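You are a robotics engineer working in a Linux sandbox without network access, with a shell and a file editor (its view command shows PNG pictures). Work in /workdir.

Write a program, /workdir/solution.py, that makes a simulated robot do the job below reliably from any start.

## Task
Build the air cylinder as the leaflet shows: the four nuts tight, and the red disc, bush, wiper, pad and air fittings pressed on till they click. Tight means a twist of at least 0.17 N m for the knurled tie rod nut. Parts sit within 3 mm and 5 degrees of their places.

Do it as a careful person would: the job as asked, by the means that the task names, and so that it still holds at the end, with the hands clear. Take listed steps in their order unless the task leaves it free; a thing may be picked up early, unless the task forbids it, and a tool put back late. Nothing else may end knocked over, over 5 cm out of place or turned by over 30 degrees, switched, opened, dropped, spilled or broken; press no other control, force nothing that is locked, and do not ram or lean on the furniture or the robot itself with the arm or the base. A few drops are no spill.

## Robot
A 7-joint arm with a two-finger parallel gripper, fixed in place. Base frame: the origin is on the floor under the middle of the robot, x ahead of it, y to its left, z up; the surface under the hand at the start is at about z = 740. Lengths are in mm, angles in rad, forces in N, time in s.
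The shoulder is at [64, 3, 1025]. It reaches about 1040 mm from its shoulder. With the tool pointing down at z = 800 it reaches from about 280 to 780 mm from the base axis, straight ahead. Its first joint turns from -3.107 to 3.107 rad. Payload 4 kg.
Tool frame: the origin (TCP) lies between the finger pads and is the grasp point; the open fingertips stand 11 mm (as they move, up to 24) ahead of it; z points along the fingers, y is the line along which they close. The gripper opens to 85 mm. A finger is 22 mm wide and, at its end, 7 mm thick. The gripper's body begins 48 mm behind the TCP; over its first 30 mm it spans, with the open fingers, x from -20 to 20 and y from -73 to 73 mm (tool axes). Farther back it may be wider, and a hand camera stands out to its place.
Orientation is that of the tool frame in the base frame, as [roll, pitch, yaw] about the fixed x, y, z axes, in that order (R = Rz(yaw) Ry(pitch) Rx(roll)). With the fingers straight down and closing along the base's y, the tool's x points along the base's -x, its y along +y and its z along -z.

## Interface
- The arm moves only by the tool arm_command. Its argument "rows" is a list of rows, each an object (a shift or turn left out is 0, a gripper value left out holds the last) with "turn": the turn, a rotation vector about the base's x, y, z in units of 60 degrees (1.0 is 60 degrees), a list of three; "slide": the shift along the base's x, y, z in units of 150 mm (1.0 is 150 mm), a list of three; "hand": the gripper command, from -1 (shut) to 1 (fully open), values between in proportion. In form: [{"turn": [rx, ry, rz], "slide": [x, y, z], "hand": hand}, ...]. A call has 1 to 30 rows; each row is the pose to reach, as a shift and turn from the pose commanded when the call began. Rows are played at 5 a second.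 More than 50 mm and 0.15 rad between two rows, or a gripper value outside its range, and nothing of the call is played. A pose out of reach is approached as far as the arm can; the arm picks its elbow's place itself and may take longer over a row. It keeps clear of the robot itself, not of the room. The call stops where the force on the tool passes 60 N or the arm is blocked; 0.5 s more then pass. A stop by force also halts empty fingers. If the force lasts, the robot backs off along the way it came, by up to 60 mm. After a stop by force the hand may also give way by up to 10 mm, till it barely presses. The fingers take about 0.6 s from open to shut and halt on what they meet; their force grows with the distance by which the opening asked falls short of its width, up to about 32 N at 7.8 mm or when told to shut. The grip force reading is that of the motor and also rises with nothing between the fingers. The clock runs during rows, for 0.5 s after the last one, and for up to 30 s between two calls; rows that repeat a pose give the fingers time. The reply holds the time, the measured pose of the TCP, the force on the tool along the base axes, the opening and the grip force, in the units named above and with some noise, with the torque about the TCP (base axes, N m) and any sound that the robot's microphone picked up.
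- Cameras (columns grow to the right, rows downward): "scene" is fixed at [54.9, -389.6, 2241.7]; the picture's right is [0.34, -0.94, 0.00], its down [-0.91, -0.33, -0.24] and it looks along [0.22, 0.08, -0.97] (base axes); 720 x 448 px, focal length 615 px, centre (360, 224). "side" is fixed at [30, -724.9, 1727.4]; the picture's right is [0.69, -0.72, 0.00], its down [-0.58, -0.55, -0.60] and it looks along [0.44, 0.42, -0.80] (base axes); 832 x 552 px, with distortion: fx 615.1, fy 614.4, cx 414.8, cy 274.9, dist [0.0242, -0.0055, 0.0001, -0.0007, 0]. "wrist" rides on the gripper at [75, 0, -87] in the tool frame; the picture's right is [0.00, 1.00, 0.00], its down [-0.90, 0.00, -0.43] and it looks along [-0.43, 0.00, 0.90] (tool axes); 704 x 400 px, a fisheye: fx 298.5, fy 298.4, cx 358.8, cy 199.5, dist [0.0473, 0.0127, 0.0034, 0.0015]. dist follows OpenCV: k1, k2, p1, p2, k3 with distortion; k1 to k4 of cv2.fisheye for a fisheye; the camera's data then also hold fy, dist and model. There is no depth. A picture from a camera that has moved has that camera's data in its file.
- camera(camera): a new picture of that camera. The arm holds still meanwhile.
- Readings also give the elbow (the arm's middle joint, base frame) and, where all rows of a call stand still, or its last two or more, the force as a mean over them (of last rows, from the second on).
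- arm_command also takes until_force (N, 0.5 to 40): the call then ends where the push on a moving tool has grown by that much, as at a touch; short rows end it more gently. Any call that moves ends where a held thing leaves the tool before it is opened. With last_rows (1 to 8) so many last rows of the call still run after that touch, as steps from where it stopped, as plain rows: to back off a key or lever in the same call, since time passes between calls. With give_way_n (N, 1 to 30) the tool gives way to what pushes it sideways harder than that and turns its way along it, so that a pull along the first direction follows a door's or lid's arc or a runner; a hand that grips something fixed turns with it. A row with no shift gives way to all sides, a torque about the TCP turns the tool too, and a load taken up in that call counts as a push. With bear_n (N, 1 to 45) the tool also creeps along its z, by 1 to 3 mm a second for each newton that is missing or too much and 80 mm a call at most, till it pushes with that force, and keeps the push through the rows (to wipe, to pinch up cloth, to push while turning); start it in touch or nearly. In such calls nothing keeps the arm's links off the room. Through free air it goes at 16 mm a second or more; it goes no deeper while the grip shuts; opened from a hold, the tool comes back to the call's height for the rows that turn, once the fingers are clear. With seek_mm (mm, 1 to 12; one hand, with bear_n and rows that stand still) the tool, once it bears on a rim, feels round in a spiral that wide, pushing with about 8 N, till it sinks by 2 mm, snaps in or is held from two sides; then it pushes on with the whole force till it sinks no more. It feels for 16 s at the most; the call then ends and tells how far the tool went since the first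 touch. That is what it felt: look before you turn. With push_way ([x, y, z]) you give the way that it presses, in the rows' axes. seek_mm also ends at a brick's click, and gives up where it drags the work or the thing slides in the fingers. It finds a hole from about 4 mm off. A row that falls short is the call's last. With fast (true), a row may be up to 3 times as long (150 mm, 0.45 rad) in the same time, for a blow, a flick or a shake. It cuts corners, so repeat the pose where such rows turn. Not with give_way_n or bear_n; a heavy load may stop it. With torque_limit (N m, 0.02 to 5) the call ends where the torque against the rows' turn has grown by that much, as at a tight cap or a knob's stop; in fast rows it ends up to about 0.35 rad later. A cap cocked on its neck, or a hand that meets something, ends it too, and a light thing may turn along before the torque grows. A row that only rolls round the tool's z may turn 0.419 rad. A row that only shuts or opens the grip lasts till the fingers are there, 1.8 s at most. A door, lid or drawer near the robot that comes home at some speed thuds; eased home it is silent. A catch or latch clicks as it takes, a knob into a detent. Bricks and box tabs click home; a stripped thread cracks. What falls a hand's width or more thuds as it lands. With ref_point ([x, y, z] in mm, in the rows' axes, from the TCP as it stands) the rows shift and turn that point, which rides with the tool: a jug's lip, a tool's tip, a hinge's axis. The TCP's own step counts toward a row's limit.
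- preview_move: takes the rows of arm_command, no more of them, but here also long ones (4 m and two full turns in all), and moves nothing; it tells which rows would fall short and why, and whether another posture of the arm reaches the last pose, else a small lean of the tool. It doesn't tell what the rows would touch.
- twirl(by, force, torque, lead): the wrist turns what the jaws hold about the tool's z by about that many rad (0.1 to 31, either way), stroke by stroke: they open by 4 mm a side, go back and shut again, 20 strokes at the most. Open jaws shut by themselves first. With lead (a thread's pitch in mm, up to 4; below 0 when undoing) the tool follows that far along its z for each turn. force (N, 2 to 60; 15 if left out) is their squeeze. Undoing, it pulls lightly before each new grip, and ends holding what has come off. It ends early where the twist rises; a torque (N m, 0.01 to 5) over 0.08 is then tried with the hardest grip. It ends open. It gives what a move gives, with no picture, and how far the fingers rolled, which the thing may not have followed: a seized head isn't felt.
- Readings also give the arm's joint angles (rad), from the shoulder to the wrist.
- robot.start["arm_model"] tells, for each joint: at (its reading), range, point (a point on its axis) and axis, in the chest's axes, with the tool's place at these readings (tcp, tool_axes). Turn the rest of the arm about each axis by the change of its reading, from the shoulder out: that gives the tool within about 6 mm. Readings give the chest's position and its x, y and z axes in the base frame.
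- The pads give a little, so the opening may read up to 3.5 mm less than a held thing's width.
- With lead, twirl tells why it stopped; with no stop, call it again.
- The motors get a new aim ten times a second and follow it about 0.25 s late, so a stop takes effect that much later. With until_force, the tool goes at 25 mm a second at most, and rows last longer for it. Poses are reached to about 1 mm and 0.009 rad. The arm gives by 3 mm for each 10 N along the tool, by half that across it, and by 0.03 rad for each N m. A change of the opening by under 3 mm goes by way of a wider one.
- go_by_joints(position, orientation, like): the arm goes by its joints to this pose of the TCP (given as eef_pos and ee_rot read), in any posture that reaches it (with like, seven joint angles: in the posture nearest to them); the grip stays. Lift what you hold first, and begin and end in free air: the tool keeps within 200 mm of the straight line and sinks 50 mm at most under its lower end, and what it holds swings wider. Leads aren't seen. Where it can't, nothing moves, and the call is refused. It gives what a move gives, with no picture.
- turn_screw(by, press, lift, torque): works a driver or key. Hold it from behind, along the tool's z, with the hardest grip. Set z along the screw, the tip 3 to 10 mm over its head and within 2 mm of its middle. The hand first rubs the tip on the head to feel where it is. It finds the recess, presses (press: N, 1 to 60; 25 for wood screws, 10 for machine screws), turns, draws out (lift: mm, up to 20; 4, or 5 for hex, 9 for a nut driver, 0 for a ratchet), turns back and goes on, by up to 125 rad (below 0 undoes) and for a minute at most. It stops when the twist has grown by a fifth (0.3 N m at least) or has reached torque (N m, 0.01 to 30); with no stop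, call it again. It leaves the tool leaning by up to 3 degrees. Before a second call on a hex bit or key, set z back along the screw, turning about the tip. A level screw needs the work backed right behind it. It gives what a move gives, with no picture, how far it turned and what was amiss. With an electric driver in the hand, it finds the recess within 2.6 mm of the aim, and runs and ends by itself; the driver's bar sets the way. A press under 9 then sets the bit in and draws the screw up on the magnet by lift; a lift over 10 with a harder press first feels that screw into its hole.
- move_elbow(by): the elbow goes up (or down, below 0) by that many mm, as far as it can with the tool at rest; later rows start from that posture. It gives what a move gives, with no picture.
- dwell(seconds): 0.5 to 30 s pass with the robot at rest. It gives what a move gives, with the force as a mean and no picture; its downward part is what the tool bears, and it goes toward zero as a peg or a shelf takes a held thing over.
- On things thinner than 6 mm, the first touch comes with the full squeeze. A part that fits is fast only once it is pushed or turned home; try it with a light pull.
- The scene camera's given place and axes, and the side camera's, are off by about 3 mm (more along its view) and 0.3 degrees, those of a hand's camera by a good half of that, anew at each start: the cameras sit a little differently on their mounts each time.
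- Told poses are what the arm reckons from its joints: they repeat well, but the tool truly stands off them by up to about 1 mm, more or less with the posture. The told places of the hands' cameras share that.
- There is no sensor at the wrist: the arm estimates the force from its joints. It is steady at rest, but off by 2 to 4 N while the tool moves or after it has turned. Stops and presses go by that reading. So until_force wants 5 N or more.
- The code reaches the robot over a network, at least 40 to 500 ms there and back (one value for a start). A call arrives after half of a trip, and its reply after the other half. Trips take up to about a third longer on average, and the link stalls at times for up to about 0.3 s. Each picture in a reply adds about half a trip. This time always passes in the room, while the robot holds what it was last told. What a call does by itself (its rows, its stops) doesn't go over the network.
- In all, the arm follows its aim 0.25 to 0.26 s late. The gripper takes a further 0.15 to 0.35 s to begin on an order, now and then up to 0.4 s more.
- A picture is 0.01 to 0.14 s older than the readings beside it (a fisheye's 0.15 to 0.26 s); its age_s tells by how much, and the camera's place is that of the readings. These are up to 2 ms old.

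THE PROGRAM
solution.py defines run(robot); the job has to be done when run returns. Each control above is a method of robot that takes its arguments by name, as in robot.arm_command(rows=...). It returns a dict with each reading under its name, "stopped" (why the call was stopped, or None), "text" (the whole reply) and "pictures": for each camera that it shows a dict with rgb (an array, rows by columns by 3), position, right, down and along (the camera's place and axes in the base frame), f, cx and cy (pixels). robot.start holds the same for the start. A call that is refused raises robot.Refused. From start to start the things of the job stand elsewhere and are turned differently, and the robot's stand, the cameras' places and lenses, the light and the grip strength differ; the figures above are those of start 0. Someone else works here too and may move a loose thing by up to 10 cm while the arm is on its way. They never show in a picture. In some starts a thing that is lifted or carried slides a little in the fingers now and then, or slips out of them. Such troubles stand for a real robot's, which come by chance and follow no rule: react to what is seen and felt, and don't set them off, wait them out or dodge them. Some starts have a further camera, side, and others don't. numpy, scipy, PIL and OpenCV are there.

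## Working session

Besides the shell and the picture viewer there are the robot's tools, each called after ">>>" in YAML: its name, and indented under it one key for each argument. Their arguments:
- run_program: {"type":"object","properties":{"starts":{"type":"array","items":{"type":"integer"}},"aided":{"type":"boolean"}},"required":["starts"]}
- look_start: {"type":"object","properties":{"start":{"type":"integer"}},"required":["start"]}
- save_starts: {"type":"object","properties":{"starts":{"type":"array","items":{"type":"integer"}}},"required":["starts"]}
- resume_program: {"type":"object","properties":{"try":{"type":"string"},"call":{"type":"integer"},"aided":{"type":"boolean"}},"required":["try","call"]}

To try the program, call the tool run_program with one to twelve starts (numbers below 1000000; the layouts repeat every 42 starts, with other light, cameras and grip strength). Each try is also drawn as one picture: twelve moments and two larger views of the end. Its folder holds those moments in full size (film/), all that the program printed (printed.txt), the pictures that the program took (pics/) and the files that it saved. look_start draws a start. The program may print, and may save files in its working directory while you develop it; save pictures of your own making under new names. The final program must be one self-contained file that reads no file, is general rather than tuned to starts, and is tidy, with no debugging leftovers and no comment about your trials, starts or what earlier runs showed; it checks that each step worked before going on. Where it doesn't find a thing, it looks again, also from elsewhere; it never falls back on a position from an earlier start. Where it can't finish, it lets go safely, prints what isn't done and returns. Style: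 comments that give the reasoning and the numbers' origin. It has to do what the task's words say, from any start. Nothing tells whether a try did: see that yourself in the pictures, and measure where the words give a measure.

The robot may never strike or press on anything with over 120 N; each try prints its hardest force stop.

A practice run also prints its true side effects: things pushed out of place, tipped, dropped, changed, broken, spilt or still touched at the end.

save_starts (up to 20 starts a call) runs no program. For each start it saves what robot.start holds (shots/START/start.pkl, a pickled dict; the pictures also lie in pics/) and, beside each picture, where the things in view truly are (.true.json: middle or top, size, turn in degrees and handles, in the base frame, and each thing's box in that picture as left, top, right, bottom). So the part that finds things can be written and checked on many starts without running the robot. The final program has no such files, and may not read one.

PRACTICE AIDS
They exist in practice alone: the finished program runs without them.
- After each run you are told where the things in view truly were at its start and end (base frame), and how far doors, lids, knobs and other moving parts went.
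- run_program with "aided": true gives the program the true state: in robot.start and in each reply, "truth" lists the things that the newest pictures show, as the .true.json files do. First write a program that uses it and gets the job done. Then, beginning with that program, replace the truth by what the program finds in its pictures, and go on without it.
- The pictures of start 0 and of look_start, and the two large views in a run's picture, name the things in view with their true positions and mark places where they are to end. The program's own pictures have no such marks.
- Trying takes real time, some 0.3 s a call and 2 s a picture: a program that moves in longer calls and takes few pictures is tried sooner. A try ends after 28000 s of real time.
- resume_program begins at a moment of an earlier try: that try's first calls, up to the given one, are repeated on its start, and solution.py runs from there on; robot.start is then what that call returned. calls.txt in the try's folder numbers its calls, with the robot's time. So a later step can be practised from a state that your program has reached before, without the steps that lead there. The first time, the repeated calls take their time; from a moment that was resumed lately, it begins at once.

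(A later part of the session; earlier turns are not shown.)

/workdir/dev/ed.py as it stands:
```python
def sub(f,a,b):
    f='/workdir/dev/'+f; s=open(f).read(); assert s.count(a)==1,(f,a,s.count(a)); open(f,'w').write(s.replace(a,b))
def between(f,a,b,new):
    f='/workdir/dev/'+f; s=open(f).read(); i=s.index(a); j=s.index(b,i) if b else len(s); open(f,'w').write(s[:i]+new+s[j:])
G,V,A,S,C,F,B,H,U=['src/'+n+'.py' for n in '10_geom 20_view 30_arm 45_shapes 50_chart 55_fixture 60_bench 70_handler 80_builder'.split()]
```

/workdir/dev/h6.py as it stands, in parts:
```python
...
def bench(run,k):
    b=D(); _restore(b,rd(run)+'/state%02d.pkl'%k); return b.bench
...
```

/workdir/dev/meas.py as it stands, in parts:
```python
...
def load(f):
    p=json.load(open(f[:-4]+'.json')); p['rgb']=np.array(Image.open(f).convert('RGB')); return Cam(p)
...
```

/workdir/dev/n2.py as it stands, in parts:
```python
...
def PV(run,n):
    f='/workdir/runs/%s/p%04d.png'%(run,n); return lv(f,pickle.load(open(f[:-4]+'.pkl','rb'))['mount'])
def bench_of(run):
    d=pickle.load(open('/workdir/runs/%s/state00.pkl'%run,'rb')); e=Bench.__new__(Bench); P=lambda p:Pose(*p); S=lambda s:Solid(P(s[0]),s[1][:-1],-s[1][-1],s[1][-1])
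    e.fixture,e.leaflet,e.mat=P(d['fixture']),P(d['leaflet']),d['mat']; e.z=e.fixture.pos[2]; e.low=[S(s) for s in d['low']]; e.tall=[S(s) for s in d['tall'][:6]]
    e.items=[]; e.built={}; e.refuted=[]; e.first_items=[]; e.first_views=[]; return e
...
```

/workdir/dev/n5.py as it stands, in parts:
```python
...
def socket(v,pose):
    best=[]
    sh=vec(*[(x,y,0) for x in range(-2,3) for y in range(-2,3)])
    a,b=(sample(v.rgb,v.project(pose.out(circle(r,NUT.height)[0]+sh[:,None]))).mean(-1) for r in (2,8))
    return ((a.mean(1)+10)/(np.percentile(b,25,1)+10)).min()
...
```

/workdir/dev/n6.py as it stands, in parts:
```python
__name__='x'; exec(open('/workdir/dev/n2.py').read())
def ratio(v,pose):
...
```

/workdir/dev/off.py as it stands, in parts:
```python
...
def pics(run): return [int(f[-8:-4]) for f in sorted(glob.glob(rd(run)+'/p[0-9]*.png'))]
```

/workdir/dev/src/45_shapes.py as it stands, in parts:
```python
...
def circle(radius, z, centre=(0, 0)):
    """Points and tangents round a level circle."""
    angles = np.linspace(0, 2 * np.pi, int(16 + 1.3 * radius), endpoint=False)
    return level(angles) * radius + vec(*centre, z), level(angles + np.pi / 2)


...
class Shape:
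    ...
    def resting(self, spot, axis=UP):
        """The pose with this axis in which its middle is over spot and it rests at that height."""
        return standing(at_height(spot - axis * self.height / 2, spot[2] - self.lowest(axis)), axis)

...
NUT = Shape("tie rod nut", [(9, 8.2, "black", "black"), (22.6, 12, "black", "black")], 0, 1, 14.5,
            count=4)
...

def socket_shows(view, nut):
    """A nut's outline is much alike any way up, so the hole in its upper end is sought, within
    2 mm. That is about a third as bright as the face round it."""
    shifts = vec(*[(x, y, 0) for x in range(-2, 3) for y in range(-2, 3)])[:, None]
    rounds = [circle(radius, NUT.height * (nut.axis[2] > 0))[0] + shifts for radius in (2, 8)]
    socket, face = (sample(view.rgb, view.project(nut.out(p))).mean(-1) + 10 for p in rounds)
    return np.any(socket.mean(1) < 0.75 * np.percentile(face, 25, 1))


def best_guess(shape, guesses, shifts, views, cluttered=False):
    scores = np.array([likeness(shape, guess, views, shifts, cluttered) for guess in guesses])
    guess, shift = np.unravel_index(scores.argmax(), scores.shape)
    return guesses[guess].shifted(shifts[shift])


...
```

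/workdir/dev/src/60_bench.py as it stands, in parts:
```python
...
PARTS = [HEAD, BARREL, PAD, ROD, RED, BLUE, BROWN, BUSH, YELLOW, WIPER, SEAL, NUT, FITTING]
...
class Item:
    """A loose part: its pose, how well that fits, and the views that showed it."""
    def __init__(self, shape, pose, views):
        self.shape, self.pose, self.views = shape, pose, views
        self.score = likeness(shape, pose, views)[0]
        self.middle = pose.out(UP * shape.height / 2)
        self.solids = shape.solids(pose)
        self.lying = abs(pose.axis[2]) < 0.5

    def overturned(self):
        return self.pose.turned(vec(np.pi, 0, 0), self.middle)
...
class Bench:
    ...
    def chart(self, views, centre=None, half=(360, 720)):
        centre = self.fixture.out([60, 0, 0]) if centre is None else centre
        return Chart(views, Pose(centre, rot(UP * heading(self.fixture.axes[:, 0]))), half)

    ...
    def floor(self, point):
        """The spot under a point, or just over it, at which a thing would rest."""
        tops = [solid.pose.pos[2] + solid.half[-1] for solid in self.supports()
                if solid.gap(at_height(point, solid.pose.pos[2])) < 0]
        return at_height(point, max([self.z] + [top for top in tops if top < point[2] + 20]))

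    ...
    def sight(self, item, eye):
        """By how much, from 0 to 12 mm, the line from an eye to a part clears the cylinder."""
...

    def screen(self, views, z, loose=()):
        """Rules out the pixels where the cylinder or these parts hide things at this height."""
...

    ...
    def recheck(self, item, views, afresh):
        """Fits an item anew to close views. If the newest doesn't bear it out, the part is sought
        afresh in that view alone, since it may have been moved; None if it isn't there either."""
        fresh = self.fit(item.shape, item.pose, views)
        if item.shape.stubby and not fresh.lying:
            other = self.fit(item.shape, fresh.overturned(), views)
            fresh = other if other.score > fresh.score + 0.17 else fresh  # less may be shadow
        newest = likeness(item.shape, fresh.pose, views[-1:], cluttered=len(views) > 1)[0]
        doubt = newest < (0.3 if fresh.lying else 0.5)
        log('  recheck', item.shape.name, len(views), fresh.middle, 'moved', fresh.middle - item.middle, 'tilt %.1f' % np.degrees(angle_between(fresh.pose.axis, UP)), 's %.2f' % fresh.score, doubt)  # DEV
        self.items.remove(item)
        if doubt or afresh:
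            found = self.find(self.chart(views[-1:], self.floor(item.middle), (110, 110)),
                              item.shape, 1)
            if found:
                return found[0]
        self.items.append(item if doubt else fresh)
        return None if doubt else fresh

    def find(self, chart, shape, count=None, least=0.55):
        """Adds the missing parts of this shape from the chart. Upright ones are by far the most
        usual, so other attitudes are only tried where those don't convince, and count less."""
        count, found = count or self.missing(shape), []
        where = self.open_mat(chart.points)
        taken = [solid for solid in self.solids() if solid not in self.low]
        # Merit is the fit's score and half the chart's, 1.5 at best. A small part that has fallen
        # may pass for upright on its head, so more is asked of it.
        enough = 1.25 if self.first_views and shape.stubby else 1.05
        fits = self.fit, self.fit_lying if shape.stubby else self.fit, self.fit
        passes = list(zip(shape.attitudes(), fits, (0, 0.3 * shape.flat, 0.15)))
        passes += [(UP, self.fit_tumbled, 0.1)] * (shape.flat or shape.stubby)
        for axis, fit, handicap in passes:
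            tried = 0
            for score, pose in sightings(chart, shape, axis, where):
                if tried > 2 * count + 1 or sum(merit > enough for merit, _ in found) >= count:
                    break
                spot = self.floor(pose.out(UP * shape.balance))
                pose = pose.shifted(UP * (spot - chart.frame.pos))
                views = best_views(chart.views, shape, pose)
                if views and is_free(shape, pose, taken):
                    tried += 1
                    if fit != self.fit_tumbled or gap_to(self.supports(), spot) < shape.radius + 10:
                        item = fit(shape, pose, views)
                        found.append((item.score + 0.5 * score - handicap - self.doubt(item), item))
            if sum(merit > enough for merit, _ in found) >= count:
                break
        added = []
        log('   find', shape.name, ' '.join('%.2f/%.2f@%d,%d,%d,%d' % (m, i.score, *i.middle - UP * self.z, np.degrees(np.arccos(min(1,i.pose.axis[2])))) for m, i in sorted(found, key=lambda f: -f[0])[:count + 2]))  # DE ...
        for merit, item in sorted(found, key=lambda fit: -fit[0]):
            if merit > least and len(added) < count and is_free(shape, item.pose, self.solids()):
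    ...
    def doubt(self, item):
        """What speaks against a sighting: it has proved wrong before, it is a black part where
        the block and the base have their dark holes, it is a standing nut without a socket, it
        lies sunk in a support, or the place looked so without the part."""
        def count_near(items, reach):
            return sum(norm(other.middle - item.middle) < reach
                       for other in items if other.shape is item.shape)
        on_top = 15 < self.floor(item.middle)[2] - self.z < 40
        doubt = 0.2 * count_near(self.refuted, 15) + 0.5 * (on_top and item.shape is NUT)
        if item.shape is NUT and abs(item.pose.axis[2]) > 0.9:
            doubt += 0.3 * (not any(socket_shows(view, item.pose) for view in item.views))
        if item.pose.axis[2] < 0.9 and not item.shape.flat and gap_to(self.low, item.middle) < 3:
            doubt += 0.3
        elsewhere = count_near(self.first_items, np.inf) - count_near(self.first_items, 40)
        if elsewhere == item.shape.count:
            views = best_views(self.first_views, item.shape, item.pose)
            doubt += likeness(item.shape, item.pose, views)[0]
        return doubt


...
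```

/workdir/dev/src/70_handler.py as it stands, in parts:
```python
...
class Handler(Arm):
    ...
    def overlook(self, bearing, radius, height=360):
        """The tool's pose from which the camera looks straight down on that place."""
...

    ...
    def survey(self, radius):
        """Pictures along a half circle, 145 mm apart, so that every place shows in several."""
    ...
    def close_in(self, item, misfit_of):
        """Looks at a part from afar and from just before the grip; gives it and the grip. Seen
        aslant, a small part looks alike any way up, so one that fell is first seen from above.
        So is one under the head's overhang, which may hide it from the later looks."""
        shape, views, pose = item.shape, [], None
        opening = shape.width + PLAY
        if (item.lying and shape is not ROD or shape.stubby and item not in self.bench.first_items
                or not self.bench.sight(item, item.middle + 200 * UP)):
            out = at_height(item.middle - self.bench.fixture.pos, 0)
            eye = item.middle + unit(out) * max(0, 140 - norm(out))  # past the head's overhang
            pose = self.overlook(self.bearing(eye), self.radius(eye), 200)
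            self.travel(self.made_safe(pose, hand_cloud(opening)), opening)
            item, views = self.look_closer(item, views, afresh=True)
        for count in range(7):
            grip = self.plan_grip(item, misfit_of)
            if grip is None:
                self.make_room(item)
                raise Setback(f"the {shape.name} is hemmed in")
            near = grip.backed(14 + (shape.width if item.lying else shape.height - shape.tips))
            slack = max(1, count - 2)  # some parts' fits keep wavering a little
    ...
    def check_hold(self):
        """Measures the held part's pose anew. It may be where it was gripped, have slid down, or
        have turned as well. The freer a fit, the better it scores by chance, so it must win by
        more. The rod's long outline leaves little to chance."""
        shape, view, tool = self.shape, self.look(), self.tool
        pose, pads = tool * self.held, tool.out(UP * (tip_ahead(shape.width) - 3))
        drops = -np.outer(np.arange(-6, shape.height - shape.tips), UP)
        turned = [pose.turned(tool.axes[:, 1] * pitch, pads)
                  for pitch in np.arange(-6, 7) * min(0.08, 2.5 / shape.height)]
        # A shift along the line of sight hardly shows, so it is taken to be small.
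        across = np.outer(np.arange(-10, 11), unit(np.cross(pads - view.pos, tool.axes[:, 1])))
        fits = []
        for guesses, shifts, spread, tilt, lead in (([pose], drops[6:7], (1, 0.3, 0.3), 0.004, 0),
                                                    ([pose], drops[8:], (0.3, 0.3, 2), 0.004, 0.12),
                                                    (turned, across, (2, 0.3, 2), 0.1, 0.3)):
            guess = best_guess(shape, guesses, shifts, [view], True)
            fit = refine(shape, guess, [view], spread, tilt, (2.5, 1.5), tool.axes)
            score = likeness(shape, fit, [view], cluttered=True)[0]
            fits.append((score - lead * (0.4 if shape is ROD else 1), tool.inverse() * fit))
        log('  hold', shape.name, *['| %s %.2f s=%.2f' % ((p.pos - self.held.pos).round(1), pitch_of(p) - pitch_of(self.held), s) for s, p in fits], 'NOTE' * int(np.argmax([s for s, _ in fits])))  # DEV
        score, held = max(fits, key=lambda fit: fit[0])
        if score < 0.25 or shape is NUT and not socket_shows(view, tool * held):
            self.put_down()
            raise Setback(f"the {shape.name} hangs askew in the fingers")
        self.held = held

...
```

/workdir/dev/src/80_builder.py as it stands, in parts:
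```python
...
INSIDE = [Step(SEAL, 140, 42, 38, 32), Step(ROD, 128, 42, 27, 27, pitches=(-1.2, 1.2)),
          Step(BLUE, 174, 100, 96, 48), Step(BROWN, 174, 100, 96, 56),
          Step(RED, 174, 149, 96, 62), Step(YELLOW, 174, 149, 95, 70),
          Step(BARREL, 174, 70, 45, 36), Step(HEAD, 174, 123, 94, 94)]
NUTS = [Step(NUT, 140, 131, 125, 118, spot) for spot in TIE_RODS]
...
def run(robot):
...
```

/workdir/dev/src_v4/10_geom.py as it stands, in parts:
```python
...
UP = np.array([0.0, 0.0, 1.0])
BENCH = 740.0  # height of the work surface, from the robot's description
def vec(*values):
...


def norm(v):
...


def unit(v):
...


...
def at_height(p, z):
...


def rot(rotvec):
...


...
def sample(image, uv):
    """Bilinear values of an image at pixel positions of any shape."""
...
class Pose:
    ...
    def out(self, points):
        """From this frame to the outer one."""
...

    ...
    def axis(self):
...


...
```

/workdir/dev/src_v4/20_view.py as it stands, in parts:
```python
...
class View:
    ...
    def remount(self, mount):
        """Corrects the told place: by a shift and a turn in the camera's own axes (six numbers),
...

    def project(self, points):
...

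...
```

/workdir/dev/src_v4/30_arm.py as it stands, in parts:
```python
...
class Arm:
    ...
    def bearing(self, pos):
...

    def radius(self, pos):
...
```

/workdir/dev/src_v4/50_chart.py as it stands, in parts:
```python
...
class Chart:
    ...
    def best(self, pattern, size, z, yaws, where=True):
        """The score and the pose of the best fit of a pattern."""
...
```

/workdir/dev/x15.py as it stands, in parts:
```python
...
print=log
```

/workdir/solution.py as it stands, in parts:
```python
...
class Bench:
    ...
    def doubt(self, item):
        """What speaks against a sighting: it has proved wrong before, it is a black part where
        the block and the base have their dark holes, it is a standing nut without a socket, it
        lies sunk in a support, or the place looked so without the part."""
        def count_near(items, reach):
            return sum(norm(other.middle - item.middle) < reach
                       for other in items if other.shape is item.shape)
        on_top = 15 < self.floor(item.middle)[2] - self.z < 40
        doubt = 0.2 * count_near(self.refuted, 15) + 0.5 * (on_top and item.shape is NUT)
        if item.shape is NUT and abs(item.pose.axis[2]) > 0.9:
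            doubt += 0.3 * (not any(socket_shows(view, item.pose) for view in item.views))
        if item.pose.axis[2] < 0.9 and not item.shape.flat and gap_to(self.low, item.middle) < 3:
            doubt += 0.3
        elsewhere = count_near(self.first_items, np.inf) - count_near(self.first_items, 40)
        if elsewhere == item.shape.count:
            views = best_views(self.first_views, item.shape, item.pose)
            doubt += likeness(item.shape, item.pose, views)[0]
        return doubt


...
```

```bash
cd /workdir/dev; export OMP_NUM_THREADS=1 OPENBLAS_NUM_THREADS=1; python - <<'EOF'
from ed import *
sub(B,'''        if item.shape is NUT and abs(item.pose.axis[2]) > 0.9:
            doubt += 0.3 * (not any(socket_shows(view, item.pose) for view in item.views))
''','''        if item.standing_nut:
            doubt += -0.3 if any(socket_shows(view, item.pose) for view in item.views) else 0.3
''')
sub(B,'''        self.lying = abs(pose.axis[2]) < 0.5
''','''        self.lying = abs(pose.axis[2]) < 0.5
        self.standing_nut = shape is NUT and abs(pose.axis[2]) > 0.98
''')
sub(B,'''        doubt = newest < (0.3 if fresh.lying else 0.5)
''','''        if fresh.standing_nut and socket_shows(views[-1], fresh.pose):
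            newest += 0.35  # before the black plate, its outline is lost
        doubt = newest < (0.3 if fresh.lying else 0.5)
''')
sub(B,'''        enough = 1.25 if self.first_views and shape.stubby else 1.05
''','''        enough = (1.25 if self.first_views and shape.stubby else 1.05) + 0.3 * (shape is NUT)
''')
sub(B,'''        # Merit is the fit's score and half the chart's, 1.5 at best. A small part that has fallen
        # may pass for upright on its head, so more is asked of it.
''','''        # Merit is the fit's score and half the chart's, 1.5 at best, and 0.3 for a nut's socket.
        # A small part that has fallen may pass for upright on its head, so more is asked of it.
''')
sub(H,'''            out = at_height(item.middle - self.bench.fixture.pos, 0)
            eye = item.middle + unit(out) * max(0, 140 - norm(out))  # past the head's overhang
            pose = self.overlook(self.bearing(eye), self.radius(eye), 200)
''','''            out, height = at_height(item.middle - self.bench.fixture.pos, 0), item.middle[2] - BENCH
            eye = item.middle + unit(out) * max(0, 150 - height - norm(out))  # past the overhang
            pose = self.overlook(self.bearing(eye), self.radius(eye), height + 190)
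''')
EOF
cat > n7.py <<'EOF'
__name__='x'; exec(open('/workdir/dev/n2.py').read())
import re
def case(run,job,c,nuts):
    b=bench_of(run); V,T=survey(run); m=pickle.load(open('/workdir/runs/%s/state00.pkl'%run,'rb'))
    for v in V: v.remount(m['mount'])
    N={s.name:s for s in PARTS}; b.first_views=V; b.first_items=[Item(N[k],Pose(*p),[]) for k,p in m['items']]
    for s in [INSIDE[k] for k in (0,1,6,7)]+[NUTS[k] for k in nuts]: b.built[s]=Item(s.shape,b.fixture*Pose([*s.spot,s.seat],rot(-UP*np.pi/2)),[])
    P=[n for n in pics(run) if n>=job]; c=vec(*c); W=[]; done=0
    for n in P:
        v=PV(run,n); top=v.axes[2,2]<-.99
        if norm((v.pos-c)[:2])>220: continue
        if top and v.pos[2]>1040:
            W.append(v)
            if len(W)==3:
                b.screen(W,b.z); b.items=[]; f=b.find(b.chart(W,at_height(c,b.z),(130,130)),NUT,1,.7); W=[]
                print(run[9:],n,'find',[((i.middle-c).round().tolist(),round(float(i.pose.axis[2]),1)) for i in f]); done+=1
        elif v.pos[2]<1000 and norm((v.pos-c)[:2])<110:
            it=Item(NUT,NUT.resting(b.floor(c+[1,1,-10])),[]); b.items=[it]
            if not b.sight(it,v.pos): continue
            b.screen([v],c[2]); f=b.recheck(it,[v],top); print(run[9:],n,'top' if top else 'side',f and ((f.middle-c).round().tolist(),round(float(f.pose.axis[2]),1))); done+=1
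        if done>5: break
case(*eval(sys.argv[1]))
EOF
(python n7.py "'060_start110',720,(446.5,58,761),(0,1,2)" & python n7.py "'060_start5',560,(524,45,761),(0,)" & python n7.py "'060_start14',540,(438,317,751),(0,)" & python det.py x 11 0 31 & wait)
```

```text
11 (5+44s) 17 piston rod e=[-2.1  0.7  0.8] tilt 99/99 s=0.49
0 (5+40s) 17 
31 (5+46s) 17 Traceback (most recent call last):
Traceback (most recent call last):
  File "/workdir/dev/n7.py", line 22, in <module>
    case(*eval(sys.argv[1]))
    ~~~~^^^^^^^^^^^^^^^^^^^^
  File "/workdir/dev/n7.py", line 4, in case
    b=bench_of(run); V,T=survey(run); m=pickle.load(open('/workdir/runs/%s/state00.pkl'%run,'rb'))
  File "<string>", line 7, in bench_of
FileNotFoundError: [Errno 2] No such file or directory: '/workdir/runs/060_start5/state00.pkl'
  File "/workdir/dev/n7.py", line 22, in <module>
    case(*eval(sys.argv[1]))
    ~~~~^^^^^^^^^^^^^^^^^^^^
  File "/workdir/dev/n7.py", line 4, in case
    b=bench_of(run); V,T=survey(run); m=pickle.load(open('/workdir/runs/%s/state00.pkl'%run,'rb'))
  File "<string>", line 7, in bench_of
FileNotFoundError: [Errno 2] No such file or directory: '/workdir/runs/060_start14/state00.pkl'
Traceback (most recent call last):
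  File "/workdir/dev/n7.py", line 22, in <module>
    case(*eval(sys.argv[1]))
    ~~~~^^^^^^^^^^^^^^^^^^^^
  File "/workdir/dev/n7.py", line 4, in case
    b=bench_of(run); V,T=survey(run); m=pickle.load(open('/workdir/runs/%s/state00.pkl'%run,'rb'))
  File "<string>", line 7, in bench_of
FileNotFoundError: [Errno 2] No such file or directory: '/workdir/runs/060_start110/state00.pkl'
```

```bash
cd /workdir/dev; export OMP_NUM_THREADS=1 OPENBLAS_NUM_THREADS=1; for d in ../runs/060_start*; do cp $d/state17.pkl $d/state00.pkl; done
(python n7.py "'060_start110',720,(446.5,58,761),(0,1,2)" & python n7.py "'060_start5',560,(524,45,761),(0,)" & python n7.py "'060_start14',540,(438,317,751),(0,)" & wait); cd ../runs; for r in 060_start110 060_start2; do awk '/^JOB 23 /{p=1;next} /^JOB/{p=0} p' $r/log.txt | grep -B5 -m1 "could not be got between" | cut -c1-125;  awk '/^JOB 23 /{p=1;next} /^JOB/{p=0} p' $r/log.txt | grep -B1 HELD | sed -n 4,5p | cut -c1-125; done
```

```text
110 727 find []
110 743 side ([2.0, 2.0, 0.0], 1.0)
110 748 side ([0.0, 1.0, 0.0], 1.0)
110 753 side ([2.0, 0.0, 0.0], 1.0)
110 755 side ([1.0, 0.0, 0.0], 1.0)
110 760 find []
5 569 find []
5 578 find [([-117.0, -25.0, 0.0], 1.0)]
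5 584 top ([2.0, -5.0, -10.0], 1.0)
14 541 top ([21.0, 142.0, 9.0], 0.7)
14 543 top ([-0.0, 1.0, 0.0], 1.0)
14 555 find [([-1.0, -0.0, 0.0], 1.0)]
14 557 top ([0.0, 0.0, 0.0], 1.0)
14 568 find [([-0.0, 0.0, 0.0], 1.0)]
14 577 find [([-1.0, -0.0, 0.0], 1.0)]
  recheck tie rod nut 3 [528.28 -21.   873.77] moved [ 0.16 -0.15  0.06] tilt 28.7 s 0.58 False
  #444 5 until=6 [540.9, -26.1, 897.4] y2.50 l0.13 -0.49 F [-0.4, 2.0, -0.1] o 36.0 0.1 el -40 q5-7 0.0 1.7 2.5 t 1246.3  
  #445 2  [541.2, -27.9, 900.5] y2.50 l0.13 -0.49 F [-0.3, -2.3, 6.4] o 17.6 13.3 el -38 q5-7 0.0 1.7 2.5 t 1247.9  
  #446 2  [541.6, -27.5, 900.4] y2.50 l0.13 -0.48 F [1.7, 1.3, -0.3] o 35.6 0.0 el -39 q5-7 0.0 1.7 2.5 t 1249.9  
  #447 2  [549.2, -28.7, 917.8] y2.50 l0.12 -0.46 F [-0.6, -1.4, 0.3] o 35.6 0.0 el -38 q5-7 0.0 1.7 2.5 t 1250.9  
SETBACK the tie rod nut could not be got between the fingers
  #389 2  [396.4, 217.0, 778.8] y2.10 l-0.00 0.00 F [1.6, 0.3, 0.6] o 23.6 19.5 el -46 q5-7 0.3 0.5 1.3 t 1068.9  
HELD tie rod nut [-0.68 -0.   38.71] pitch 0.002
    TRUTH [464.0, 156.0, 752.0] fix [-121.6  -17.8] foot -3.0 tilt 90 yaw -179.0
  recheck tie rod nut 3 [464.03 155.84 751.76] moved [ 0.04  0.   -0.  ] tilt 90.0 s 0.91 False
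  #382 8 until=6 [464.9, 133.8, 766.9] y1.59 l0.00 -0.98 F [-1.6, 3.6, 2.6] o 36.4 0.0 el -138 q5-7 -0.7 0.7 2.6 t 1089.8 sto
  #383 2  [464.4, 133.6, 766.7] y1.59 l0.00 -0.98 F [-1.5, 4.0, 2.4] o 36.4 0.0 el -138 q5-7 -0.7 0.7 2.6 t 1091.2  
  #384 2  [463.8, 103.2, 782.8] y1.58 l0.00 -1.00 F [1.3, 1.5, -1.5] o 36.4 0.0 el -130 q5-7 -0.7 0.8 2.5 t 1092.5  
SETBACK the tie rod nut could not be got between the fingers
  #336 2  [480.2, 138.8, 762.4] y2.10 l-0.01 -1.10 F [-1.2, 0.6, -0.6] o 23.2 42.5 el -130 q5-7 -0.2 1.3 2.3 t 939.7  
HELD tie rod nut [ 5.23 -0.   33.93] pitch 0.468
```

```bash
cd /workdir/dev; export OMP_NUM_THREADS=1 OPENBLAS_NUM_THREADS=1; python - <<'EOF'
from ed import *
s=open('src/45_shapes.py').read()
a=s.index('def socket_shows'); b=s.index('def best_guess')
open('src/45_shapes.py','w').write(s[:a]+'''def standing_nut(shape, pose):
    return shape is NUT and abs(pose.axis[2]) > 0.98


def socket_shows(nut, views, reach=2):
    """A nut's outline is much alike any way up, so the hole in its upper end is sought, within
    reach. That is about a third as bright as the face round it."""
    span = range(-reach, reach + 1)
    shifts = vec(*[(x, y, 0) for x in span for y in span])[:, None]
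    rounds = [circle(radius, NUT.height * (nut.axis[2] > 0))[0] + shifts for radius in (2, 8)]
    for view in views:
        socket, face = (sample(view.rgb, view.project(nut.out(p))).mean(-1) + 10 for p in rounds)
        if np.any(socket.mean(1) < 0.75 * np.percentile(face, 25, 1)):
            return True
    return False


'''+s[b:])
sub(B,'''        self.standing_nut = shape is NUT and abs(pose.axis[2]) > 0.98
''','')
sub(B,'''        if item.standing_nut:
            doubt += -0.3 if any(socket_shows(view, item.pose) for view in item.views) else 0.3
''','''        if standing_nut(item.shape, item.pose):
            doubt += -0.3 if socket_shows(item.pose, item.views) else 0.3
''')
sub(B,'fresh.standing_nut and socket_shows(views[-1], fresh.pose)','standing_nut(item.shape, fresh.pose) and socket_shows(fresh.pose, views[-1:])')
sub(H,'socket_shows(view, tool * held)','socket_shows(tool * held, [view])')
sub(B,'''                    tried += 1
''','''                    # The black plate's edges pass for nuts in a chart; they mustn't use the tries up.
                    tried += 0.2 if standing_nut(shape, pose) and not socket_shows(pose, views, 6) else 1
''')
EOF
(python n7.py "'060_start110',720,(446.5,58,761),(0,1,2)" & python n7.py "'060_start5',560,(524,45,761),(0,)" & python n7.py "'060_start14',540,(438,317,751),(0,)" & wait) | grep find; grep -h "HELD tie" ../runs/060*/log.txt | awk -F'[][]' '{split($2,a," "); if (a[2]>3||a[2]<-3) print}'
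```

```text
110 727 find [([3.0, 0.0, -5.0], 1.0)]
110 760 find []
5 569 find [([0.0, 3.0, -10.0], 1.0)]
5 578 find [([-117.0, -25.0, 0.0], 1.0)]
14 555 find [([-1.0, -0.0, 0.0], 1.0)]
14 568 find [([-0.0, 0.0, 0.0], 1.0)]
14 577 find [([-1.0, -0.0, 0.0], 1.0)]
HELD tie rod nut [-12.5   11.11  25.65] pitch 1.923
HELD tie rod nut [ 13.06 -12.14  25.62] pitch 2.466
HELD tie rod nut [-12.56  11.41  25.82] pitch 2.300
HELD tie rod nut [13.59 11.14 25.18] pitch -1.604
```

```bash
cd /workdir/dev; export OMP_NUM_THREADS=1 OPENBLAS_NUM_THREADS=1; python - <<'EOF'
from ed import *
sub(B,'''                    # The black plate's edges pass for nuts in a chart; they mustn't use the tries up.
                    tried += 0.2 if standing_nut(shape, pose) and not socket_shows(pose, views, 6) else 1
''','''                    # The black plate's edges pass for nuts in a chart, and would use the tries up.
                    unlikely = standing_nut(shape, pose) and not socket_shows(pose, views, 6)
                    tried += 0.2 if unlikely else 1
''')
sub(B,'''        """What speaks against a sighting: it has proved wrong before, it is a black part where
        the block and the base have their dark holes, it is a standing nut without a socket, it
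        lies sunk in a support, or the place looked so without the part."""''','''        """What speaks against a sighting: it has proved wrong before, it is a black part where
        the block and the base have their dark holes, it lies sunk in a support, or the place
        looked so without the part. A standing nut's socket speaks for it, its lack against."""''')
EOF
(python det.py x 0 2 3 & python det.py x 4 5 7 & python det.py x 10 11 13 & python det.py x 14 23 31 & wait); ./fin && cp ../solution.py final_v5.py; python -m pyflakes ../solution.py 2>&1 | head -5
```

```text
4 (11+23s) 17 piston rod e=[ 0.6 -2.9  0.8] tilt 99/99 s=0.49
5 (10+38s) 17 
7 (9+24s) 17 barrel seal e=[ 3.9 -2.3  1. ] tilt 0/7 s=0.76
10 (10+28s) 17 
11 (10+90s) 17 piston rod e=[-2.1  0.7  0.8] tilt 99/99 s=0.49
13 (9+25s) 17 
14 (11+24s) 17 
23 (9+57s) 17 
31 (10+73s) 17 
0 (11+98s) 17 
2 (9+20s) 17 
3 (8+68s) 17 
2306 lines 117351 bytes
python3.13: No module named pyflakes
```

```bash
cd /workdir && cmp solution.py dev/final_v5.py && echo same && python -c "import ast;ast.parse(open('solution.py').read())" && wc -l solution.py
```

```text
same
2306 solution.py
```

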